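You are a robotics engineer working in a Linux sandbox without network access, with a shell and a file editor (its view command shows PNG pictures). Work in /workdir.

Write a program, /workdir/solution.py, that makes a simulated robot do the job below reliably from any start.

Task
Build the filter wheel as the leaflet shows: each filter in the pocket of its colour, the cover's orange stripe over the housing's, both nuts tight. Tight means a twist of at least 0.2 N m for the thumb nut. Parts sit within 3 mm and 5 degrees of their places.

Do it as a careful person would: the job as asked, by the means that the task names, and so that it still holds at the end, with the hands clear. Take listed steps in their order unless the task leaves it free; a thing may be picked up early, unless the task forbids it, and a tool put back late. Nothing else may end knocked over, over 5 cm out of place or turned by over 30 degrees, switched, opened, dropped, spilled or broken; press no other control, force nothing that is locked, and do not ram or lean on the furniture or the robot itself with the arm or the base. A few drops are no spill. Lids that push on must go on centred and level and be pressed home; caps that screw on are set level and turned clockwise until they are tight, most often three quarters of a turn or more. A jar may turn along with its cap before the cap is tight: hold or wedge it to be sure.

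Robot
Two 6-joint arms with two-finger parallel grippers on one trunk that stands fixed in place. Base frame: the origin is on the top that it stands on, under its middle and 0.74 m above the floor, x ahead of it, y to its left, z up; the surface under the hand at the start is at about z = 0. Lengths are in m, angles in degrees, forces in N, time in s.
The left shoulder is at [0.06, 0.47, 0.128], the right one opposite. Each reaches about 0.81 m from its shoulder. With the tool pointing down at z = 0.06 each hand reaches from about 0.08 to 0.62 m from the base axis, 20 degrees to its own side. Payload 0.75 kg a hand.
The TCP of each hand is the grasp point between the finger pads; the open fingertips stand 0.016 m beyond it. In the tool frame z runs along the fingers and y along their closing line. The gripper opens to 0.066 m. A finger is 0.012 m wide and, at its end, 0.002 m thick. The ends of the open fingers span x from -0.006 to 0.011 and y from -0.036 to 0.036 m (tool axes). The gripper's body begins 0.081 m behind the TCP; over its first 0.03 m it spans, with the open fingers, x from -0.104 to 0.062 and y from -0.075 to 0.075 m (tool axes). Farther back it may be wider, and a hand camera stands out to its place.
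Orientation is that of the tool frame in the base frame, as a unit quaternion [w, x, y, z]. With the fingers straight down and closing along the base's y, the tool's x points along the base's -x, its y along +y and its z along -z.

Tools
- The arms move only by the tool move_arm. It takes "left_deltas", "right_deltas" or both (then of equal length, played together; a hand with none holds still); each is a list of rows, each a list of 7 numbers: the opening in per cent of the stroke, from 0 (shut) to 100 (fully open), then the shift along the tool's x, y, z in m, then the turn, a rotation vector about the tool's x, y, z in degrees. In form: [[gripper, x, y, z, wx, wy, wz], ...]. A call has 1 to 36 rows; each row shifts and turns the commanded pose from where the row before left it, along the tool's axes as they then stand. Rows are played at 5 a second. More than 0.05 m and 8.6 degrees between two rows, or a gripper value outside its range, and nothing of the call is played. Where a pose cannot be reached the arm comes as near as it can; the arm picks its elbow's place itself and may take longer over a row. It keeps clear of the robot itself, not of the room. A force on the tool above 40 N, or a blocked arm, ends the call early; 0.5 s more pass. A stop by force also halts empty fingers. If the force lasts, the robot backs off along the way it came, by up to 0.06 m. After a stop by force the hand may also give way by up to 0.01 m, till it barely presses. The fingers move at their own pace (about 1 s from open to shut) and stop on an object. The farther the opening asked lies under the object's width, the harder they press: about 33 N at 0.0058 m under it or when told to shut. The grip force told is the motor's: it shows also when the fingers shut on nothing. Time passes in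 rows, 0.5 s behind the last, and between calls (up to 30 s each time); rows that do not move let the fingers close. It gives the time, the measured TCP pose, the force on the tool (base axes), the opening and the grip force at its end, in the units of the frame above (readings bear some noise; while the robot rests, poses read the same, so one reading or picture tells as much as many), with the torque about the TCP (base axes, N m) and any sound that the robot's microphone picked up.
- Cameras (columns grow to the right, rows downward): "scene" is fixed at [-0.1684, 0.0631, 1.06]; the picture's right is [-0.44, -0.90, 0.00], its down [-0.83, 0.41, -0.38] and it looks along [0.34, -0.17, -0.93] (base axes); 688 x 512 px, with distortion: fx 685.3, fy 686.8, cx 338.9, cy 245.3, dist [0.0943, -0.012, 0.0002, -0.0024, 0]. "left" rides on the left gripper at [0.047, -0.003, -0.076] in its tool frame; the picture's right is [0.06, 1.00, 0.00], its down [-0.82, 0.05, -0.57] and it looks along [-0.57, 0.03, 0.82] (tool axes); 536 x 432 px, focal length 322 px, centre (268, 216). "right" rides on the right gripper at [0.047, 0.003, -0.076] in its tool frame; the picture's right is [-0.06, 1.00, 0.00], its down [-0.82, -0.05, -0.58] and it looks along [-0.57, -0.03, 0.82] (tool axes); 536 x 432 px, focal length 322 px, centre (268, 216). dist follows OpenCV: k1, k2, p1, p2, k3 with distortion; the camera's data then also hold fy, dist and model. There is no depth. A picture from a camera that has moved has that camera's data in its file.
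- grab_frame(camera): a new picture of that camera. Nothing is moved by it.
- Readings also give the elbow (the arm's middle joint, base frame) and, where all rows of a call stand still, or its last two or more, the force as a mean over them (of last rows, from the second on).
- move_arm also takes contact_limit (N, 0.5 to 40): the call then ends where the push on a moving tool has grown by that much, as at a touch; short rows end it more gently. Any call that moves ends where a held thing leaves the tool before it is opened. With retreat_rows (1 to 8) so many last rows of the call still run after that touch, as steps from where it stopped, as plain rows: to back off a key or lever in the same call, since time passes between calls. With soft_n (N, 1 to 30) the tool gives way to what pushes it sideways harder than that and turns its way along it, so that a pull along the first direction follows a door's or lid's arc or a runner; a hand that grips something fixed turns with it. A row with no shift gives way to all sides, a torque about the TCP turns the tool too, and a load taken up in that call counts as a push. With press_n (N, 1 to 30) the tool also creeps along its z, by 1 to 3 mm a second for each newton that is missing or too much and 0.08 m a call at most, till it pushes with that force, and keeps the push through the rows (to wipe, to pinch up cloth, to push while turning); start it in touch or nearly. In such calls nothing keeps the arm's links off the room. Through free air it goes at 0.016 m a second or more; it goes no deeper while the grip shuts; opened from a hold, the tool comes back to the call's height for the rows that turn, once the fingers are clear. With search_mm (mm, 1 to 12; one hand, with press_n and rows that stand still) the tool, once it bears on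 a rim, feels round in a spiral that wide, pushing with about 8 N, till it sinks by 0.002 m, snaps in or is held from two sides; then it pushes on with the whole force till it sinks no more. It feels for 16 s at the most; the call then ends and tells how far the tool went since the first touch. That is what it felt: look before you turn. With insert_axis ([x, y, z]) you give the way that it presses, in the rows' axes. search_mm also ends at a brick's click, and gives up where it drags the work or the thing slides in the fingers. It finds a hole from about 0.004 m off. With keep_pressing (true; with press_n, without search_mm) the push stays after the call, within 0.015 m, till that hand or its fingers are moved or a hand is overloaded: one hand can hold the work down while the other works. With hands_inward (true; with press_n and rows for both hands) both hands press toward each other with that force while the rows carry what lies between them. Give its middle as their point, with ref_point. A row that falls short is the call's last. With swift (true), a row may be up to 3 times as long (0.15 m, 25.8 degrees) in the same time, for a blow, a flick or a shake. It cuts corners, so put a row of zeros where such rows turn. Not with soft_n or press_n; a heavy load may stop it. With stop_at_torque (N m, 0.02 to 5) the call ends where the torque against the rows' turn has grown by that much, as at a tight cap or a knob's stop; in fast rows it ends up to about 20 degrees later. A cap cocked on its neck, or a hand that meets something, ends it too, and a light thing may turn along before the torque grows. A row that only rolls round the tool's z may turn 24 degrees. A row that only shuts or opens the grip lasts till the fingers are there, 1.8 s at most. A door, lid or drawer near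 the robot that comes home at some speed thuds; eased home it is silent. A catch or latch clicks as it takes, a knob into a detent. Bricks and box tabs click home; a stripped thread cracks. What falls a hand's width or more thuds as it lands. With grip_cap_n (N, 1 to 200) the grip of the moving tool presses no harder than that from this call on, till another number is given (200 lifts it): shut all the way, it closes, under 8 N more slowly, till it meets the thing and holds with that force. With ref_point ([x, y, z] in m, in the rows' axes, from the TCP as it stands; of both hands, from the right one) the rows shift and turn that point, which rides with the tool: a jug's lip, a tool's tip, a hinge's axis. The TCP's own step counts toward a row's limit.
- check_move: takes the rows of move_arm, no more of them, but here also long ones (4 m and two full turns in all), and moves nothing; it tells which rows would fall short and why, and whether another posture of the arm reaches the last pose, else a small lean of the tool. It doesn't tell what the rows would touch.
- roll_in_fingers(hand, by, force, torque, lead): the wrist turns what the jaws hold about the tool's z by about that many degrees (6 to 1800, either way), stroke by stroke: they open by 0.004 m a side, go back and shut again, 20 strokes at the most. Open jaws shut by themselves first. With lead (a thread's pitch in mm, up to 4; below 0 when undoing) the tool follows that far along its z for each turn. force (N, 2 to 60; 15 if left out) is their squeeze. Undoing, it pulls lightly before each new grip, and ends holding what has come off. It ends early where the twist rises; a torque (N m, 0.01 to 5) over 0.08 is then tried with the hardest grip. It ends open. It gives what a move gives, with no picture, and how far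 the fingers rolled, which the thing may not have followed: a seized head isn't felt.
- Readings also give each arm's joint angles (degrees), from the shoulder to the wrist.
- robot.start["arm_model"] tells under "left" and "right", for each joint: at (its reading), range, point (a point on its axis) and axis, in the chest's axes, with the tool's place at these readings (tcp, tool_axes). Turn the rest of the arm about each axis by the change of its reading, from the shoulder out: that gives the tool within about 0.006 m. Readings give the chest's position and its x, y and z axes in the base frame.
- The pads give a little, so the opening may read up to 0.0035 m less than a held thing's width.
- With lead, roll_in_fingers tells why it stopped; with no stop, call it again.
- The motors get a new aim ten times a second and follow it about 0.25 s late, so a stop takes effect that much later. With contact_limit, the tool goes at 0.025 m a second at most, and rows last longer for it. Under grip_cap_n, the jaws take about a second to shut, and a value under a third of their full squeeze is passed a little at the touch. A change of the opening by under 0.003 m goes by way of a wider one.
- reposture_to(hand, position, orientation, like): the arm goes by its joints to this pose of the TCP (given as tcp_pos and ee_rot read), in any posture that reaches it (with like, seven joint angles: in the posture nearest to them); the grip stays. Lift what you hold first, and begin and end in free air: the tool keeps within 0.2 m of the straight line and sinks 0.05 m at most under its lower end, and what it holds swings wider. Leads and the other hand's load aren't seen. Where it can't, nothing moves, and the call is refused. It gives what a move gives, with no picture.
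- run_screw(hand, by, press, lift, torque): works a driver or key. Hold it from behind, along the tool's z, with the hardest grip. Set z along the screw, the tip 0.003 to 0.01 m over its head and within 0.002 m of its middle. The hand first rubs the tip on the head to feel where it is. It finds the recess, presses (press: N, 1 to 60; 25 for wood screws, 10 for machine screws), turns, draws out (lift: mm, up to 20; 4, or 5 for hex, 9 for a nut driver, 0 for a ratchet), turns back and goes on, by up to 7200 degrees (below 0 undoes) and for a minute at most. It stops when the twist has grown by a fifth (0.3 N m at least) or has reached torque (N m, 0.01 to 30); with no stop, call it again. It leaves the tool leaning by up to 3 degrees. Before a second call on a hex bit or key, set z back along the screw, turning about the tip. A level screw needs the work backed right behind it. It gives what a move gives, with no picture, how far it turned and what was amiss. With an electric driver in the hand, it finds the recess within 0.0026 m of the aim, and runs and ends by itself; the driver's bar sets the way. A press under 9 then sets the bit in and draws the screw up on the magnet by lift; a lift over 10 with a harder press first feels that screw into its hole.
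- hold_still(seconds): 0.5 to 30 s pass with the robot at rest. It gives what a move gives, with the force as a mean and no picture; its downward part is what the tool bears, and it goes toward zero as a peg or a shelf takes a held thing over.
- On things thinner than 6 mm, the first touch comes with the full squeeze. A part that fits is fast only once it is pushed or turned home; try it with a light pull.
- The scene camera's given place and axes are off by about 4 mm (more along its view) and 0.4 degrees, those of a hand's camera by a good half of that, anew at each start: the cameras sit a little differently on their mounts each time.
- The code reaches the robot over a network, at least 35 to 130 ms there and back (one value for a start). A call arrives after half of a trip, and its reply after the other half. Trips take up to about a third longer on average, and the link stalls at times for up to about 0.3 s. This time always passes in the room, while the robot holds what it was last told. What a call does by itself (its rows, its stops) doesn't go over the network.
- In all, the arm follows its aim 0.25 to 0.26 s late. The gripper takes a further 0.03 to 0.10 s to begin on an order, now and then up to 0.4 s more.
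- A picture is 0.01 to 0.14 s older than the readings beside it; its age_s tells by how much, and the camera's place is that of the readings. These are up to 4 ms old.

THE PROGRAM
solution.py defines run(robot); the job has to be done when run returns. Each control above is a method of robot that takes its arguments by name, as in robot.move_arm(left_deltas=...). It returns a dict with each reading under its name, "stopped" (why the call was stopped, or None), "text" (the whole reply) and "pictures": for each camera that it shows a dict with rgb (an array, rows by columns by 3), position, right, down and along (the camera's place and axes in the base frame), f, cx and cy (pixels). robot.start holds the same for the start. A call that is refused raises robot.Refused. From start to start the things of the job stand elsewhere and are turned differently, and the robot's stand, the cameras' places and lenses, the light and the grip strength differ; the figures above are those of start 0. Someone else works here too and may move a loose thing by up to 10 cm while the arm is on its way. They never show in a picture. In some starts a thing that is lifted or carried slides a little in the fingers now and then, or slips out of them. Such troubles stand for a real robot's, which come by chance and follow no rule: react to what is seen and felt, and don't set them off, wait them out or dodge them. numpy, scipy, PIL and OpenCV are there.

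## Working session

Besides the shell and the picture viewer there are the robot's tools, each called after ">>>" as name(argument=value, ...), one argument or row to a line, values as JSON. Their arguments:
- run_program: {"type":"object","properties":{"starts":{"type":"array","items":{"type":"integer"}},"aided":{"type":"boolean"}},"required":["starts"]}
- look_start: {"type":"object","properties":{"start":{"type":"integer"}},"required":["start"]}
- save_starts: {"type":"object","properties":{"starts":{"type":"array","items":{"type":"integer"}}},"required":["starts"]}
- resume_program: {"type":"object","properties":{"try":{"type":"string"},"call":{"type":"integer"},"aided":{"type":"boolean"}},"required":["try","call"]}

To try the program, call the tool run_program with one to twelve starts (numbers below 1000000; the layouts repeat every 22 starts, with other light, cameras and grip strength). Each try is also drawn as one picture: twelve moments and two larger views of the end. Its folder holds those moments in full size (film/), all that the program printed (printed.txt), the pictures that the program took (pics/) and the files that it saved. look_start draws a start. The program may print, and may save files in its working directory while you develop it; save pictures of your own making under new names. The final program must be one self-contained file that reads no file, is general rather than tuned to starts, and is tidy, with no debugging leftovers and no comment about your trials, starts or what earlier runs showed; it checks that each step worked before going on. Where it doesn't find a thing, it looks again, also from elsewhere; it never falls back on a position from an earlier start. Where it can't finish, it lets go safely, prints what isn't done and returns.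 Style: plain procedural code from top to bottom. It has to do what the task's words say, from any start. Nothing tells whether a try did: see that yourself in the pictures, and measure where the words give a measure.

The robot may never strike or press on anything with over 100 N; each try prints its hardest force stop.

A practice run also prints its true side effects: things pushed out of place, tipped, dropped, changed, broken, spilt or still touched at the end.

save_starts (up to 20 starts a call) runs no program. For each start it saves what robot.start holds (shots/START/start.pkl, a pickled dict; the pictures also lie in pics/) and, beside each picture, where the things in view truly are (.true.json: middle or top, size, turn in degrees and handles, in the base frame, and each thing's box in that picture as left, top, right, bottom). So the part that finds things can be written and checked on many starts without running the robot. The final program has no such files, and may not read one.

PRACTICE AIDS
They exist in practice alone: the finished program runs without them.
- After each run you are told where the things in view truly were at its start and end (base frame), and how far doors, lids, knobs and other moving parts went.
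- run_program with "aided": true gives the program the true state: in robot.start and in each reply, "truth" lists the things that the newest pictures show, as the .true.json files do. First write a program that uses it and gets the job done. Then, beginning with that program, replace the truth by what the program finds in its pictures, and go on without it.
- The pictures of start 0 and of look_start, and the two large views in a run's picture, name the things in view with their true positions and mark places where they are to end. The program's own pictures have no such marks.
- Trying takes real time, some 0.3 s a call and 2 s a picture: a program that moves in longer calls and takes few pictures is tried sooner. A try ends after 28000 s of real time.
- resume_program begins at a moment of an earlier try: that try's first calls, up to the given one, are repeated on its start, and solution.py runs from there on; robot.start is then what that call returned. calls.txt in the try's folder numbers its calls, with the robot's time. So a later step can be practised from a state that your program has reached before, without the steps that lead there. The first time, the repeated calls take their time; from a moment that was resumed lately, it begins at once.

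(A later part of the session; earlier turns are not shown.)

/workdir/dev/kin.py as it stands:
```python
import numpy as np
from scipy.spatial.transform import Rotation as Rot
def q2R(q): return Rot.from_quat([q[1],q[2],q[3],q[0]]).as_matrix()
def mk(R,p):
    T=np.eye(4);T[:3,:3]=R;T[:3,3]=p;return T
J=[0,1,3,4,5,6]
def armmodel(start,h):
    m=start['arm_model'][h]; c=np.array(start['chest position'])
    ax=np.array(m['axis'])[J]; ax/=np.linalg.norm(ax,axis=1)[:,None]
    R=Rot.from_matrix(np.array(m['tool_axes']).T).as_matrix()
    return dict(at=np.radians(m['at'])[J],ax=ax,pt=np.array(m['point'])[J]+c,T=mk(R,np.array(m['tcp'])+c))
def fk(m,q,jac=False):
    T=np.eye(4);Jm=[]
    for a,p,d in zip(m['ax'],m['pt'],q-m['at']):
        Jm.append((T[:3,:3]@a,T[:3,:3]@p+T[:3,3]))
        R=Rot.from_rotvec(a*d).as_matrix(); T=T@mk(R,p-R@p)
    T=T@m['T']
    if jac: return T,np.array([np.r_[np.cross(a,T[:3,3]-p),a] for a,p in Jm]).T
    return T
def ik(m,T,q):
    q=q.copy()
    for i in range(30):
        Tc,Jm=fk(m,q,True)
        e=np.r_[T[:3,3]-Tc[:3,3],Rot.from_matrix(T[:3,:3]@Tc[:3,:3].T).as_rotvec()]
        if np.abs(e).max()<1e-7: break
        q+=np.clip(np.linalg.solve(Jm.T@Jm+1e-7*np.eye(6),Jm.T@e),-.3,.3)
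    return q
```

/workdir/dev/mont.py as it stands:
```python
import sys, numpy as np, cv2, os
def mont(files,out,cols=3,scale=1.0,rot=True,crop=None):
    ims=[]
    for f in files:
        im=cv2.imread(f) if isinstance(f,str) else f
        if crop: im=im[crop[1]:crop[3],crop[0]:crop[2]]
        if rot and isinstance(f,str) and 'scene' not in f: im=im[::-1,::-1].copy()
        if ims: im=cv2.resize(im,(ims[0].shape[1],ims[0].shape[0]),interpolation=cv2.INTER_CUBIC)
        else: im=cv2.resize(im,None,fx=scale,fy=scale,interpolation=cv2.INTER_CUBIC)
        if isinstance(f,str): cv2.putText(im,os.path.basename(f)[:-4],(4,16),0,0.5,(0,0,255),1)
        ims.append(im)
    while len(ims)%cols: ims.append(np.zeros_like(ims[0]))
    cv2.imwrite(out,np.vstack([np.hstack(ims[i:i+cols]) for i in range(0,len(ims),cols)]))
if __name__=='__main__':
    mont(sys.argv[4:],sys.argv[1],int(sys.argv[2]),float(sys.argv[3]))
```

```bash
cd /workdir; cat > dev/base.py <<'EOF'
import numpy as np, pickle, os, time
from kin import *
np.set_printoptions(precision=2,suppress=True,linewidth=200)
def R2q(R):
    q=Rot.from_matrix(R).as_quat(); return [q[3],q[0],q[1],q[2]]
DOWN=np.diag([-1.,1,-1])
def down(yaw,pitch=0,roll=0): return Rot.from_euler('ZYX',[yaw,pitch,roll],degrees=True).as_matrix()@DOWN
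G={'log':[],'cmd':{},'grip':{'left':100,'right':100}}
def init(robot):
    G['robot']=robot; G['r']=robot.start
    G['m']={h:armmodel(robot.start,h) for h in('left','right')}
    for h in('left','right'): G['cmd'][h]=meas(h)
def meas(h): return mk(q2R(G['r'][h+'_ee_rot']),G['r'][h+'_tcp_pos'])
def qm(h): return ik(G['m'][h],meas(h),np.radians(G['r'][h+'_joint angles'])[J])
def rep(h,r,tag=''):
    G['r']=r; r['cmd']={k:v.copy() for k,v in G['cmd'].items()}; r['tag']=tag; G['log'].append(r)
    q=qm(h); qc=ik(G['m'][h],G['cmd'][h],q); Jm=fk(G['m'][h],q,True)[1]
    print(h[0],tag,r['clock'],'cmd',(G['cmd'][h][:3,3]*1000).round(0),'err',((meas(h)-G['cmd'][h])[:3,3]*1000).round(1),'qerr',np.degrees(q-qc),'tau',Jm.T@np.r_[r[h+'_force'],r[h+'_torque']],r['stopped'] or '', 'REACH' if 'reach' in r['text'] else '')
    return r
def rows_to(T0,T,g,step=0.03,ang=7,n=1):
    R0=T0[:3,:3]; rv=Rot.from_matrix(R0.T@T[:3,:3]).as_rotvec(); d=T[:3,3]-T0[:3,3]
    n=int(max(n,np.ceil(np.linalg.norm(d)/step),np.ceil(np.degrees(np.linalg.norm(rv))/ang)))
    rows=[];Rc=R0
    for i in range(n):
        rows.append([g,*(Rc.T@d/n),*np.degrees(rv/n)]); Rc=Rc@Rot.from_rotvec(rv/n).as_matrix()
    return rows
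def go(h,p,R=None,g=None,tag='',step=0.03,n=1,hold=0,**kw):
    if g is not None: G['grip'][h]=g
    g=G['grip'][h]
    T=mk(G['cmd'][h][:3,:3] if R is None else R,p)
    r=G['robot'].move_arm(**{h+'_deltas':rows_to(G['cmd'][h],T,g,step,n=n)+[[g,0,0,0,0,0,0]]*hold},**kw)
    G['cmd'][h]=T
    return rep(h,r,tag)
def rel(h,d,**kw): return go(h,G['cmd'][h][:3,3]+np.array(d)/1000,**kw)
def repo(h,p,R,**kw):
    r=G['robot'].reposture_to(hand=h,position=list(p),orientation=R2q(R),**kw); G['cmd'][h]=mk(R,p); return rep(h,r,'repo')
def still(h,s): return rep(h,G['robot'].hold_still(seconds=s),'still')
def pic(c,tag=''):
    r=G['robot'].grab_frame(camera=c); r['last']={k:v for k,v in G['r'].items() if k!='pictures'}; r['tag']=tag; G['log'].append(r); return r['pictures'][c]
def save(): pickle.dump(G['log'],open('log.pkl','wb'))
EOF
cat > solution.py <<'EOF'
import sys; sys.path.insert(0,'/workdir/dev')
from base import *
def run(robot):
    init(robot)
    h='left'
    repo(h,[0.27,0.0,0.10],down(0)); still(h,0.5); still(h,2); still(h,5)
    for d in [(10,0,0),(10,0,0),(-10,0,0),(-10,0,0),(-10,0,0),(10,0,0),(0,10,0),(0,10,0),(0,-10,0),(0,-10,0),(0,0,10),(0,0,10),(0,0,10),(0,0,-10),(0,0,-10),(0,0,-10)]:
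        rel(h,d,tag=str(d))
    for i in range(6): rel(h,(0,0,-1),tag='-1')
    for i in range(3): rel(h,(0,0,2),tag='+2')
    go(h,[0.27,0,0.1],down(0,5),tag='p5');go(h,[0.27,0,0.1],down(0,0),tag='p0');go(h,[0.27,0,0.1],down(0,0,5),tag='r5');go(h,[0.27,0,0.1],down(0,0),tag='r0')
    go(h,[0.27,0,0.1],down(5),tag='y5');go(h,[0.27,0,0.1],down(0),tag='y0')
    for h,s in(('left',1),('right',-1)):
        if h=='right':
            go('left',[0.25,0.33,0.2],down(0)); repo(h,[0.3,0.0,0.15],down(0))
        for p,yaw in [((0.34,0,0.19),0),((0.33,0,0.13),0),((0.30,0,0.09),0),((0.30,-0.03*s,0.12),-45*s),((0.27,-0.04*s,0.12),-90*s),((0.25,-0.02*s,0.08),-135*s),((0.29,0.03*s,0.10),40*s),((0.27,0.04*s,0.13),80*s)]:
            go(h,p,down(yaw),hold=2); pic(h,'housing')
        if h=='left':
            for p,yaw in [((0.33,0.21,0.10),0),((0.31,0.21,0.05),0),((0.29,0.19,0.06),-90),((0.29,0.23,0.06),80)]:
                go(h,p,down(yaw),hold=2); pic(h,'disc')
            for p,yaw,g in [((0.155,0.182,0.04),0,100),((0.145,0.182,0.04),-60,100),((0.087,0.173,0.04),-60,100)]:
                go(h,p,down(yaw),hold=2,g=g); pic(h,'small')
            for g in (100,70,42,0,100):
                go(h,(0.2,0.33,0.05),down(0),hold=6,g=g); pic(h,'fing')
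        else:
            for p,yaw in [((0.33,-0.34,0.15),0),((0.26,-0.29,0.12),90),((0.26,-0.39,0.09),-80)]:
                go(h,p,down(yaw),hold=2); pic(h,'cover')
            for g in (100,70,42,0,100):
                go(h,(0.15,-0.25,0.05),down(0),hold=6,g=g); pic(h,'fing')
    pic('scene')
    save()
EOF
```

```text
(no output)
```

>>> run_program(
  starts=[0],
)

```text
start 0: the program ran to its end; ended at 142 s after 110 calls; force stops 0; side effects: none; picture: runs/005_start0/film.png
truly, at the start (base frame, m): filter disc middle [0.29, 0.213, 0.012], turned -83.0 degrees; red filter middle [0.338, -0.104, 0.009], turned 142.0 degrees; yellow filter middle [0.156, -0.155, 0.009], turned 135.0 degrees; green filter middle [0.092, 0.298, 0.009], turned -122.0 degrees; blue filter middle [0.073, -0.139, 0.009], turned 7.0 degrees; purple filter middle [0.087, 0.173, 0.009], turned 139.0 degrees; clear cover middle [0.263, -0.341, 0.011], turned 157.0 degrees; thumb nut middle [0.015, 0.09, 0.008], turned -22.0 degrees; thumb nut middle [0.145, 0.182, 0.008], turned -180.0 degrees; leaflet middle [0.523, -0.057, 0.133], turned -85.0 degrees
truly, at the end (base frame, m): filter disc middle [0.29, 0.213, 0.012], turned -83.0 degrees; red filter middle [0.338, -0.104, 0.009], turned 142.0 degrees; yellow filter middle [0.156, -0.155, 0.009], turned 135.0 degrees; green filter middle [0.092, 0.298, 0.009], turned -122.0 degrees; blue filter middle [0.073, -0.139, 0.009], turned 7.0 degrees; purple filter middle [0.053, 0.17, 0.009], turned 139.0 degrees; clear cover middle [0.263, -0.341, 0.011], turned 157.0 degrees; thumb nut middle [0.015, 0.09, 0.008], turned -22.0 degrees; thumb nut middle [0.145, 0.182, 0.008], turned -180.0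 degrees; leaflet middle [0.523, -0.057, 0.133], turned -85.0 degrees
0.] err [-3.   2.7 -7.2] qerr [-0.19 -0.01  1.4   0.1  -0.47 -0.31] tau [-0.01  0.49  2.61 -0.06  0.97  0.01]  
r repo 94.7 cmd [300.   0. 150.] err [-2.3 -3.  -7.1] qerr [ 0.06  0.28  0.88  0.03  0.28 -0.39] tau [-0.13  1.95  4.3   0.04  3.38 -0.03]  
r  96.2 cmd [340.   0. 190.] err [-1.1 -0.2 -8.7] qerr [ 0.09  0.8   0.09 -0.02  0.03  0.09] tau [ 0.66  0.44  1.15  0.29  1.55 -0.03]  
r  97.8 cmd [330.   0. 130.] err [  0.8  -1.4 -22.1] qerr [-0.15  2.39 -0.1  -0.    0.22 -0.26] tau [-0.25 -1.47 -5.34 -0.04 -4.74 -0.04]  
r  99.2 cmd [300.   0.  90.] err [ -1.9  -2.8 -19.8] qerr [ 0.04  2.03  0.22  0.02  0.2  -0.31] tau [-0.44 -0.31 -4.66 -0.14 -3.9  -0.01]  
r  101.7 cmd [300.  30. 120.] err [-0.1 -1.9 -8.2] qerr [-0.05  0.62  0.42 -0.06  0.09  0.27] tau [-0.38  2.41  4.73 -0.06  3.8   0.03]  
r  104.1 cmd [270.  40. 120.] err [ -0.3  -2.1 -18.8] qerr [-0.02  1.67  0.53 -0.09 -0.05  0.46] tau [-0.08 -1.58 -4.46  0.07 -3.86  0.03]  
r  106.5 cmd [250.  20.  80.] err [  1.2  -3.9 -20.1] qerr [-0.26  2.33 -0.24 -0.05  0.54  0.44] tau [ 0.42 -1.   -4.99  0.08 -3.76  0.01]  
r  112.5 cmd [290. -30. 100.] err [ -1.1  -0.8 -17.9] qerr [ 0.04  2.11 -0.07  0.06  0.05 -0.34] tau [-0.11 -0.04 -3.4  -0.18 -2.94 -0.06]  
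r  114.8 cmd [270. -40. 130.] err [  1.9  -1.1 -17. ] qerr [-0.26  1.95  0.14 -0.01 -0.2  -0.32] tau [-0.16  0.27 -3.55 -0.16 -3.25 -0.02]  
r  118.2 cmd [ 330. -340.  150.] err [ 0.8  0.8 -5.2] qerr [-0.02  1.18 -0.2   0.14  0.1   0.05] tau [ 0.03 -0.11 -3.2   0.09 -2.33  0.04]  
r  121.8 cmd [ 260. -290.  120.] err [-0.6 -1.3 -3.9] qerr [ 0.01  0.97 -0.13 -0.19  0.53  0.73] tau [-0.1  -0.16 -3.15  0.1  -1.61  0.09]  
r  127.8 cmd [ 260. -390.   90.] err [-0.3 -0.6 -1.8] qerr [-0.14  0.76 -0.23  0.02  0.39 -0.61] tau [ 0.03 -0.36 -2.25 -0.03 -1.12 -0.04]  
r  132.1 cmd [ 150. -250.   50.] err [-1.7 -6.3 -2.2] qerr [-0.19 -0.08  0.62 -0.01  0.69  0.27] tau [-0.17  0.41  2.31  0.01  1.56  0.08]  
r  134.3 cmd [ 150. -250.   50.] err [-1.3 -5.5 -2.3] qerr [-0.21  0.11  0.46 -0.01  0.66  0.26] tau [-0.17  0.34  2.19 -0.03  1.49  0.04]  
r  136.5 cmd [ 150. -250.   50.] err [-1.1 -5.  -2.2] qerr [-0.06  0.06  0.48 -0.22  0.5   0.3 ] tau [-0.11  0.18  0.99  0.07  0.8   0.08]  
r  138.9 cmd [ 150. -250.   50.] err [-1.  -4.6 -2.1] qerr [-0.09  0.06  0.46 -0.17  0.42  0.25] tau [-0.08  0.38  1.2   0.06  0.82  0.05]  
r  141.7 cmd [ 150. -250.   50.] err [-0.8 -4.2 -2. ] qerr [-0.17 -0.02  0.51 -0.06  0.23  0.1 ] tau [ 0.06  0.   -0.17  0.15  0.17  0.05]
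```

```bash
cd /workdir; head -62 runs/005_start0/printed.txt | cut -c1-150; ls runs/005_start0/pics/*.png | xargs -n1 basename | tr '\n' ' '
```

```text
l repo 1.6 cmd [270.   0. 100.] err [ -0.4   1.8 -18.2] qerr [-0.08  2.14 -0.19  0.09  0.35 -0.55] tau [ 0.12 -0.93 -5.02  0.12 -3.83 -0.01]  
l still 2.7 cmd [270.   0. 100.] err [ -0.5   1.9 -17.9] qerr [-0.05  1.97  0.04  0.03  0.14 -0.51] tau [ 0.14 -0.45 -4.17  0.09 -3.25 -0.03]  
l still 5.2 cmd [270.   0. 100.] err [ -0.5   2.1 -17.5] qerr [-0.06  1.91  0.07  0.03  0.17 -0.52] tau [-0.22 -0.21 -3.47 -0.05 -2.82 -0.  ]  
l still 10.8 cmd [270.   0. 100.] err [ -1.1   2.2 -16.8] qerr [-0.02  1.72  0.27  0.08  0.06 -0.49] tau [ 0.31 -0.47 -3.33  0.17 -2.57 -0.  ]  
l (10, 0, 0) 11.5 cmd [280.   0. 100.] err [ -2.8   2.9 -12.4] qerr [ 0.13  0.8   1.01  0.04 -0.27 -0.11] tau [0.04 1.63 3.16 0.09 1.83 0.02]  
l (10, 0, 0) 12.3 cmd [290.   0. 100.] err [-2.2  3.2 -8.1] qerr [ 0.04  0.32  1.    0.06 -0.15  0.14] tau [0.09 1.79 4.49 0.14 2.98 0.01]  
l (-10, 0, 0) 13.1 cmd [280.   0. 100.] err [  0.4   1.7 -12.4] qerr [-0.09  1.34  0.06 -0.07  0.09 -0.2 ] tau [ 0.14 -1.   -3.46  0.07 -2.42 -0.  ]  
l (-10, 0, 0) 13.8 cmd [270.   0. 100.] err [  0.1   2.3 -18.1] qerr [-0.11  2.04 -0.03 -0.01  0.25 -0.34] tau [-0.26 -0.2  -4.36 -0.08 -3.57 -0.03]  
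l (-10, 0, 0) 14.6 cmd [260.   0. 100.] err [ -1.    1.9 -18.3] qerr [ 0.05  2.    0.11 -0.07  0.11 -0.17] tau [-0.24 -0.82 -4.82 -0.08 -3.6  -0.03]  
l (10, 0, 0) 15.3 cmd [270.   0. 100.] err [ -2.3   4.1 -15.6] qerr [ 0.08  1.    1.3  -0.07 -0.45  0.2 ] tau [-0.1   1.73  2.74  0.04  1.35  0.03]  
l (0, 10, 0) 16.1 cmd [270.  10. 100.] err [ -2.1   0.8 -17.9] qerr [ 0.21  2.02  0.01 -0.08  0.07  0.11] tau [ 0.11 -1.   -4.85  0.14 -3.47  0.07]  
l (0, 10, 0) 16.9 cmd [270.  20. 100.] err [ -2.6   0.4 -17.7] qerr [ 0.29  2.06 -0.02 -0.09  0.07  0.31] tau [ 0.37 -0.18 -4.32  0.19 -3.34  0.06]  
l (0, -10, 0) 17.6 cmd [270.  10. 100.] err [-0.6  4.5 -8.8] qerr [-0.1   0.23  1.32 -0.12 -0.47 -0.2 ] tau [-0.19  1.55  4.49 -0.02  2.88  0.02]  
l (0, -10, 0) 18.4 cmd [270.   0. 100.] err [-1.1  4.  -9. ] qerr [-0.03  0.25  1.31 -0.11 -0.48 -0.13] tau [0.09 1.49 4.38 0.09 2.9  0.02]  
l (0, 0, 10) 19.1 cmd [270.   0. 110.] err [ -0.6   3.2 -10.6] qerr [-0.05  0.68  0.88 -0.1  -0.22 -0.15] tau [0.04 1.55 4.05 0.06 2.64 0.  ]  
l (0, 0, 10) 19.9 cmd [270.   0. 120.] err [ -0.7   3.3 -14.1] qerr [-0.04  0.89  1.18 -0.09 -0.48 -0.15] tau [-0.1   2.27  3.53  0.01  1.82 -0.02]  
l (0, 0, 10) 20.7 cmd [270.   0. 130.] err [ -0.4   2.9 -15. ] qerr [-0.08  1.08  1.03 -0.03 -0.36 -0.08] tau [-0.36  2.54  3.39 -0.06  1.59  0.01]  
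l (0, 0, -10) 21.4 cmd [270.   0. 120.] err [ 0.3  1.1 -8. ] qerr [-0.04  0.88  0.01 -0.11  0.18 -0.14] tau [-0.19 -1.66 -2.66  0.02 -1.37  0.01]  
l (0, 0, -10) 22.2 cmd [270.   0. 110.] err [ 0.1  0.9 -5.7] qerr [-0.05  0.7  -0.11 -0.02  0.29 -0.16] tau [-0.29 -1.66 -1.74 -0.07 -0.52 -0.01]  
l (0, 0, -10) 23.0 cmd [270.   0. 100.] err [-0.2  1.3 -3.6] qerr [-0.03  0.33  0.13 -0.03  0.16 -0.14] tau [-0.14 -2.07 -2.11 -0.01 -0.66 -0.  ]  
l -1 23.7 cmd [270.   0.  99.] err [ 0.   0.9 -3. ] qerr [-0.05  0.33  0.01  0.02  0.17 -0.17] tau [ 0.23 -1.88 -1.71  0.16 -0.37  0.02]  
l -1 24.5 cmd [270.   0.  98.] err [ 0.   0.9 -3.7] qerr [-0.03  0.44 -0.05 -0.03  0.22 -0.14] tau [-0.28 -2.27 -1.47 -0.08  0.05 -0.05]  
l -1 25.3 cmd [270.   0.  97.] err [ 0.1  0.6 -3.1] qerr [-0.05  0.41 -0.11  0.02  0.21 -0.16] tau [ 0.05 -1.84 -1.76  0.07 -0.43  0.01]  
l -1 26.1 cmd [270.   0.  96.] err [-0.1  1.1 -4. ] qerr [-0.05  0.32  0.22  0.02 -0.03 -0.17] tau [ 0.36 -1.78 -1.23  0.17 -0.08 -0.02]  
l -1 26.9 cmd [270.   0.  95.] err [ 0.   0.8 -3.5] qerr [-0.04  0.37  0.03  0.02  0.11 -0.16] tau [-0.42 -2.63 -1.96 -0.09 -0.24  0.02]  
l -1 27.6 cmd [270.   0.  94.] err [ 0.   1.1 -3.9] qerr [-0.04  0.41  0.04 -0.03  0.17 -0.15] tau [-0.27 -2.14 -1.86 -0.08 -0.36 -0.03]  
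l +2 28.4 cmd [270.   0.  96.] err [-0.1  1.1 -6.1] qerr [-0.03  0.48  0.34 -0.03 -0.21 -0.14] tau [-0.15 -0.59  0.49  0.03  0.61  0.03]  
l +2 29.2 cmd [270.   0.  98.] err [-0.5  2.  -8.1] qerr [-0.03  0.53  0.64 -0.02 -0.3  -0.15] tau [-0.19  0.62  1.99 -0.04  1.25 -0.01]  
l +2 29.9 cmd [270.   0. 100.] err [ -0.8   3.1 -10.2] qerr [-0.04  0.64  0.87 -0.05 -0.28 -0.15] tau [-0.39  1.28  2.7  -0.14  1.52 -0.03]  
l p5 30.7 cmd [270.   0. 100.] err [-0.9  3.2 -7.7] qerr [ 0.11  0.13  1.26 -0.45 -0.61  0.2 ] tau [ 0.2   1.78  4.46 -0.09  2.94 -0.  ]  
l p0 31.8 cmd [270.   0. 100.] err [ -0.2   2.4 -16.4] qerr [-0.14  1.87 -0.07  0.14  0.4  -0.28] tau [-0.14 -0.49 -2.56  0.04 -2.01 -0.01]  
l r5 32.7 cmd [270.   0. 100.] err [-0.6  3.7 -8.3] qerr [-0.17  0.2   1.3   0.18 -0.5  -0.15] tau [-0.29  1.83  4.58  0.02  3.14 -0.01]  
l r0 33.6 cmd [270.   0. 100.] err [ -1.8   1.7 -18.6] qerr [ 0.12  2.09 -0.02 -0.04  0.29  0.25] tau [ 0.64 -0.82 -4.3   0.18 -3.22  0.01]  
l y5 34.4 cmd [270.   0. 100.] err [ -1.7   1.3 -18.9] qerr [ 0.15  1.96  0.26 -0.08 -0.15 -0.26] tau [ 0.22 -1.09 -4.98  0.04 -3.64  0.03]  
l y0 35.1 cmd [270.   0. 100.] err [ -1.9   1.3 -18.7] qerr [ 0.16  1.96  0.22 -0.05 -0.07  0.39] tau [ 0.46  1.1  -1.35  0.12 -1.95  0.02]  
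l  37.0 cmd [340.   0. 190.] err [-0.7 -0.6 -6.2] qerr [ 0.07  0.32  0.6   0.07 -0.35  0.45] tau [ 0.28 -0.69 -0.12  0.04  0.45  0.02]  
l  38.8 cmd [330.   0. 130.] err [ -1.3   2.4 -21.4] qerr [ 0.    1.59  1.22 -0.03 -0.46  0.12] tau [-0.15 -1.19 -4.69 -0.14 -4.16 -0.01]  
l  40.2 cmd [300.   0.  90.] err [ -2.5   2.6 -20.1] qerr [ 0.12  1.89  0.53 -0.02 -0.12  0.12] tau [-0.26 -0.53 -4.67 -0.16 -3.81 -0.02]  
l  42.6 cmd [300. -30. 120.] err [ -0.6   3.3 -11.1] qerr [-0.07  0.01  2.12 -0.06 -0.99  0.11] tau [ 0.66 -1.13 -1.08  0.17 -0.43  0.01]  
l  45.0 cmd [270. -40. 120.] err [ -0.2   2.1 -15.3] qerr [-0.03  0.95  1.19 -0.1  -0.6   0.13] tau [ 0.32 -0.46 -1.77  0.06 -1.78 -0.02]  
l  47.4 cmd [250. -20.  80.] err [ 9.2  4.6 -8.2] qerr [-0.91  0.72  0.31 -0.56 -0.33  1.12] tau [-1.52 -4.39 -5.82 -0.83 -2.94  0.1 ]  
l  53.5 cmd [290.  30. 100.] err [ -2.6   2.3 -18.1] qerr [ 0.11  1.61  0.83  0.08 -0.46 -0.14] tau [ 0.47  0.28 -2.43  0.06 -2.29 -0.06]  
l  55.7 cmd [270.  40. 130.] err [  0.8   0.8 -16.5] qerr [-0.09  1.64  0.55 -0.09 -0.63 -0.05] tau [-0.24 -0.3  -4.45 -0.11 -3.67 -0.01]  
l  59.1 cmd [330. 210. 100.] err [ -3.4   1.5 -10.8] qerr [ 0.25  1.15  0.69 -0.11 -0.31  0.41] tau [ 0.32  0.14 -3.27  0.15 -2.03  0.01]  
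l  60.5 cmd [310. 210.  50.] err [-2.2  2.8 -2.9] qerr [-0.02 -0.03  0.71 -0.09 -0.27  0.15] tau [-0.31 -1.16 -0.67 -0.09  0.26  0.03]  
l  64.2 cmd [290. 190.  60.] err [-3.7  5.1 -8.3] qerr [ 0.04  0.75  0.82 -0.21  0.06  0.47] tau [0.   1.42 3.03 0.04 1.08 0.01]  
l  70.2 cmd [290. 230.  60.] err [-1.8  0.8 -7.6] qerr [ 0.11  1.26  0.08  0.04 -0.07 -0.21] tau [ 0.06 -0.09 -3.15 -0.06 -1.99 -0.07]  
l  73.6 cmd [155. 182.  40.] err [-0.3  2.5 -4.1] qerr [-0.19  0.5   0.35  0.19 -0.21  0.03] tau [-0.24 -0.42 -1.85 -0.08 -0.77  0.04]  
l  76.4 cmd [145. 182.  40.] err [-0.4  1.6 -5.3] qerr [ 0.    0.98  0.04 -0.03 -0.05  0.53] tau [-0.18 -0.57 -2.71  0.01 -1.45  0.06]  
l  77.8 cmd [ 87. 173.  40.] err [-0.1  2.5 -5.2] qerr [-0.05  0.94  0.09  0.04  0.12  0.02] tau [-0.14 -0.4  -1.87 -0.1  -0.87 -0.02]  
l  81.5 cmd [200. 330.  50.] err [-1.8  0.2 -3. ] qerr [ 0.41  0.72  0.12 -0.1  -0.12  0.01] tau [ 0.31 -0.36 -2.23  0.13 -1.56 -0.05]  
l  83.9 cmd [200. 330.  50.] err [-1.7  1.2 -3.3] qerr [-0.06  0.7   0.22  0.2  -0.11 -0.3 ] tau [ 0.04 -0.38 -2.21 -0.06 -1.18 -0.04]  
l  86.1 cmd [200. 330.  50.] err [-2.   1.8 -3.4] qerr [ 0.2   0.46  0.44 -0.2  -0.25  0.33] tau [-0.23 -0.4  -2.53 -0.13 -1.19  0.02]  
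l  88.5 cmd [200. 330.  50.] err [-2.5  1.4 -3.5] qerr [ 0.06  0.47  0.46  0.2  -0.28 -0.18] tau [ 0.05 -0.23 -1.17 -0.01 -0.51 -0.01]  
l  91.3 cmd [200. 330.  50.] err [-2.6  1.6 -3.2] qerr [ 0.04  0.37  0.47  0.2  -0.19 -0.2 ] tau [ 0.07 -0.03 -0.67 -0.05 -0.33 -0.04]  
l  93.2 cmd [250. 330. 200.] err [-3.   2.7 -7.2] qerr [-0.19 -0.01  1.4   0.1  -0.47 -0.31] tau [-0.01  0.49  2.61 -0.06  0.97  0.01]  
r repo 94.7 cmd [300.   0. 150.] err [-2.3 -3.  -7.1] qerr [ 0.06  0.28  0.88  0.03  0.28 -0.39] tau [-0.13  1.95  4.3   0.04  3.38 -0.03]  
r  96.2 cmd [340.   0. 190.] err [-1.1 -0.2 -8.7] qerr [ 0.09  0.8   0.09 -0.02  0.03  0.09] tau [ 0.66  0.44  1.15  0.29  1.55 -0.03]  
r  97.8 cmd [330.   0. 130.] err [  0.8  -1.4 -22.1] qerr [-0.15  2.39 -0.1  -0.    0.22 -0.26] tau [-0.25 -1.47 -5.34 -0.04 -4.74 -0.04]  
r  99.2 cmd [300.   0.  90.] err [ -1.9  -2.8 -19.8] qerr [ 0.04  2.03  0.22  0.02  0.2  -0.31] tau [-0.44 -0.31 -4.66 -0.14 -3.9  -0.01]  
r  101.7 cmd [300.  30. 120.] err [-0.1 -1.9 -8.2] qerr [-0.05  0.62  0.42 -0.06  0.09  0.27] tau [-0.38  2.41  4.73 -0.06  3.8   0.03]  
r  104.1 cmd [270.  40. 120.] err [ -0.3  -2.1 -18.8] qerr [-0.02  1.67  0.53 -0.09 -0.05  0.46] tau [-0.08 -1.58 -4.46  0.07 -3.86  0.03]  
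000_left.png 000_right.png 000_scene.png 043_left.png 046_left.png 048_left.png 050_left.png 053_left.png 055_left.png 058_left.png 060_left.png 063_left.png 065_left.png 068_left.png 071_left.png 073_left.png 076_left.png 078_left.png 081_left.png 083_left.png 085_left.png 088_left.png 090_left.png 095_right.png 097_right.png 099_right.png 102_right.png 104_right.png 106_right.png 109_right.png 111_right.png 113_right.png 116_right.png 118_right.png 121_right.png 123_right.png 125_right.png 127_right.png 130_right.png 131_scene.png 
```

```bash
cd /workdir; P=runs/005_start0/pics; python3 dev/mont.py view/a.png 4 0.95 $P/{043,046,048,050,053,055,058,060}_left.png $P/{065,068,071,073,076,078,083,085}_left.png
```

```text
(no output)
```

View /workdir/view/a.png

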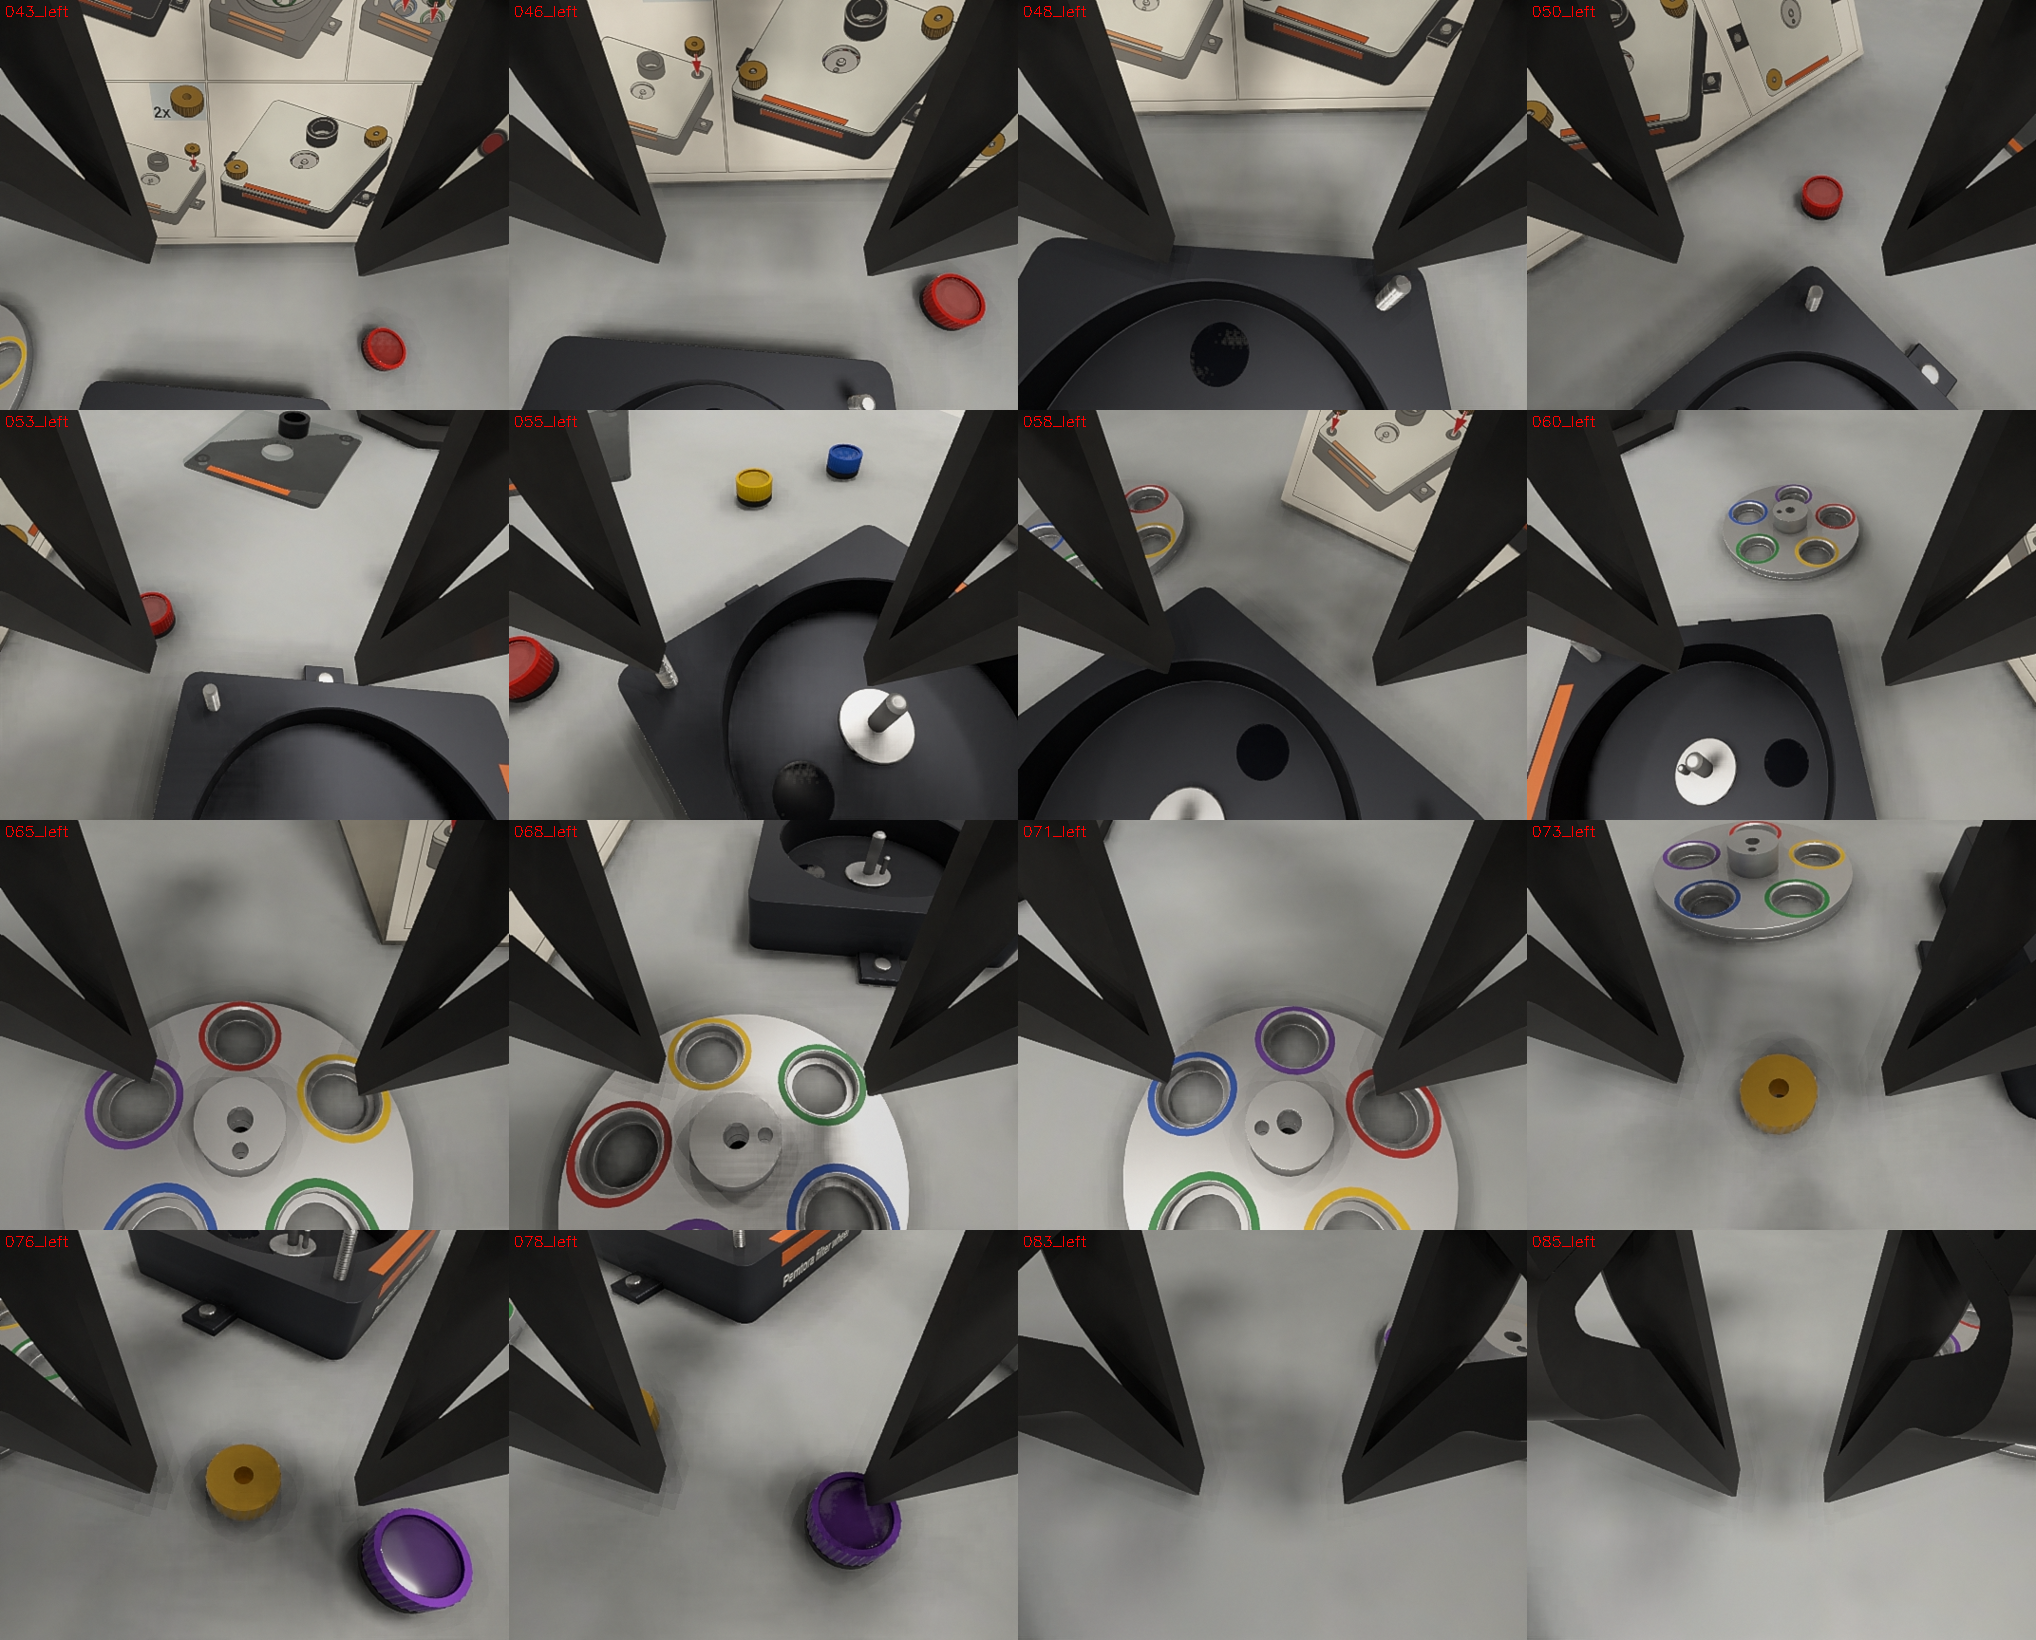

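```bash
cd /workdir/dev; cat > fing.py <<'EOF'
import pickle, cv2
from kin import *
np.set_printoptions(precision=4,suppress=True,linewidth=200)
L=pickle.load(open('../runs/005_start0/log.pkl','rb'))
ims=[]
for r in L:
    if r['tag']=='fing':
        h=list(r['pictures'])[0]; p=r['pictures'][h]
        T=mk(q2R(r['last'][h+'_ee_rot']),r['last'][h+'_tcp_pos']); C=mk(np.array([p['right'],p['down'],p['along']]).T,p['position'])
        X=np.linalg.inv(T)@C
        print(h,r['last'][h+'_opening'],X[:3,3],X[:3,:3].T.ravel())
        ims.append(cv2.cvtColor(p['rgb'],cv2.COLOR_RGB2BGR))
def g(im): return (255*(im/255.)**0.55).astype(np.uint8)
cv2.imwrite('../view/a.png',np.vstack([np.hstack([g(i) for i in ims[:4]]),np.hstack([g(i) for i in ims[5:9]])]))
EOF
python3 fing.py
```

```text
left 0.0658 [ 0.0465 -0.0033 -0.0753] [ 0.0577  0.9984 -0.0003 -0.8176  0.0472 -0.5737 -0.5728  0.0333  0.819 ]
left 0.046 [ 0.0463 -0.0031 -0.0756] [ 0.0589  0.9983 -0.     -0.8173  0.0482 -0.5743 -0.5733  0.0339  0.8187]
left 0.028 [ 0.0464 -0.0028 -0.0758] [ 0.0583  0.9983  0.0003 -0.8184  0.048  -0.5727 -0.5716  0.0331  0.8198]
left 0.0 [ 0.0464 -0.0031 -0.0756] [ 0.0584  0.9983 -0.0008 -0.8178  0.0474 -0.5735 -0.5725  0.0342  0.8191]
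left 0.0659 [ 0.0464 -0.003  -0.0756] [ 0.0581  0.9983  0.0007 -0.8177  0.048  -0.5737 -0.5728  0.0329  0.819 ]
right 0.0662 [ 0.0473  0.0029 -0.0754] [-0.0623  0.9981  0.0008 -0.8166 -0.0505 -0.575  -0.5738 -0.0364  0.8182]
right 0.0459 [ 0.0478  0.0026 -0.0755] [-0.0607  0.9981 -0.0009 -0.8164 -0.0501 -0.5753 -0.5742 -0.0342  0.818 ]
right 0.0282 [ 0.0476  0.0025 -0.0758] [-0.0594  0.9982 -0.0003 -0.8184 -0.0488 -0.5726 -0.5716 -0.0338  0.8199]
right 0.0004 [ 0.0475  0.0027 -0.0758] [-0.0594  0.9982 -0.     -0.818  -0.0486 -0.5731 -0.5722 -0.0341  0.8194]
right 0.066 [ 0.0475  0.0029 -0.0756] [-0.0589  0.9983  0.0017 -0.8173 -0.0473 -0.5742 -0.5731 -0.0353  0.8186]
```

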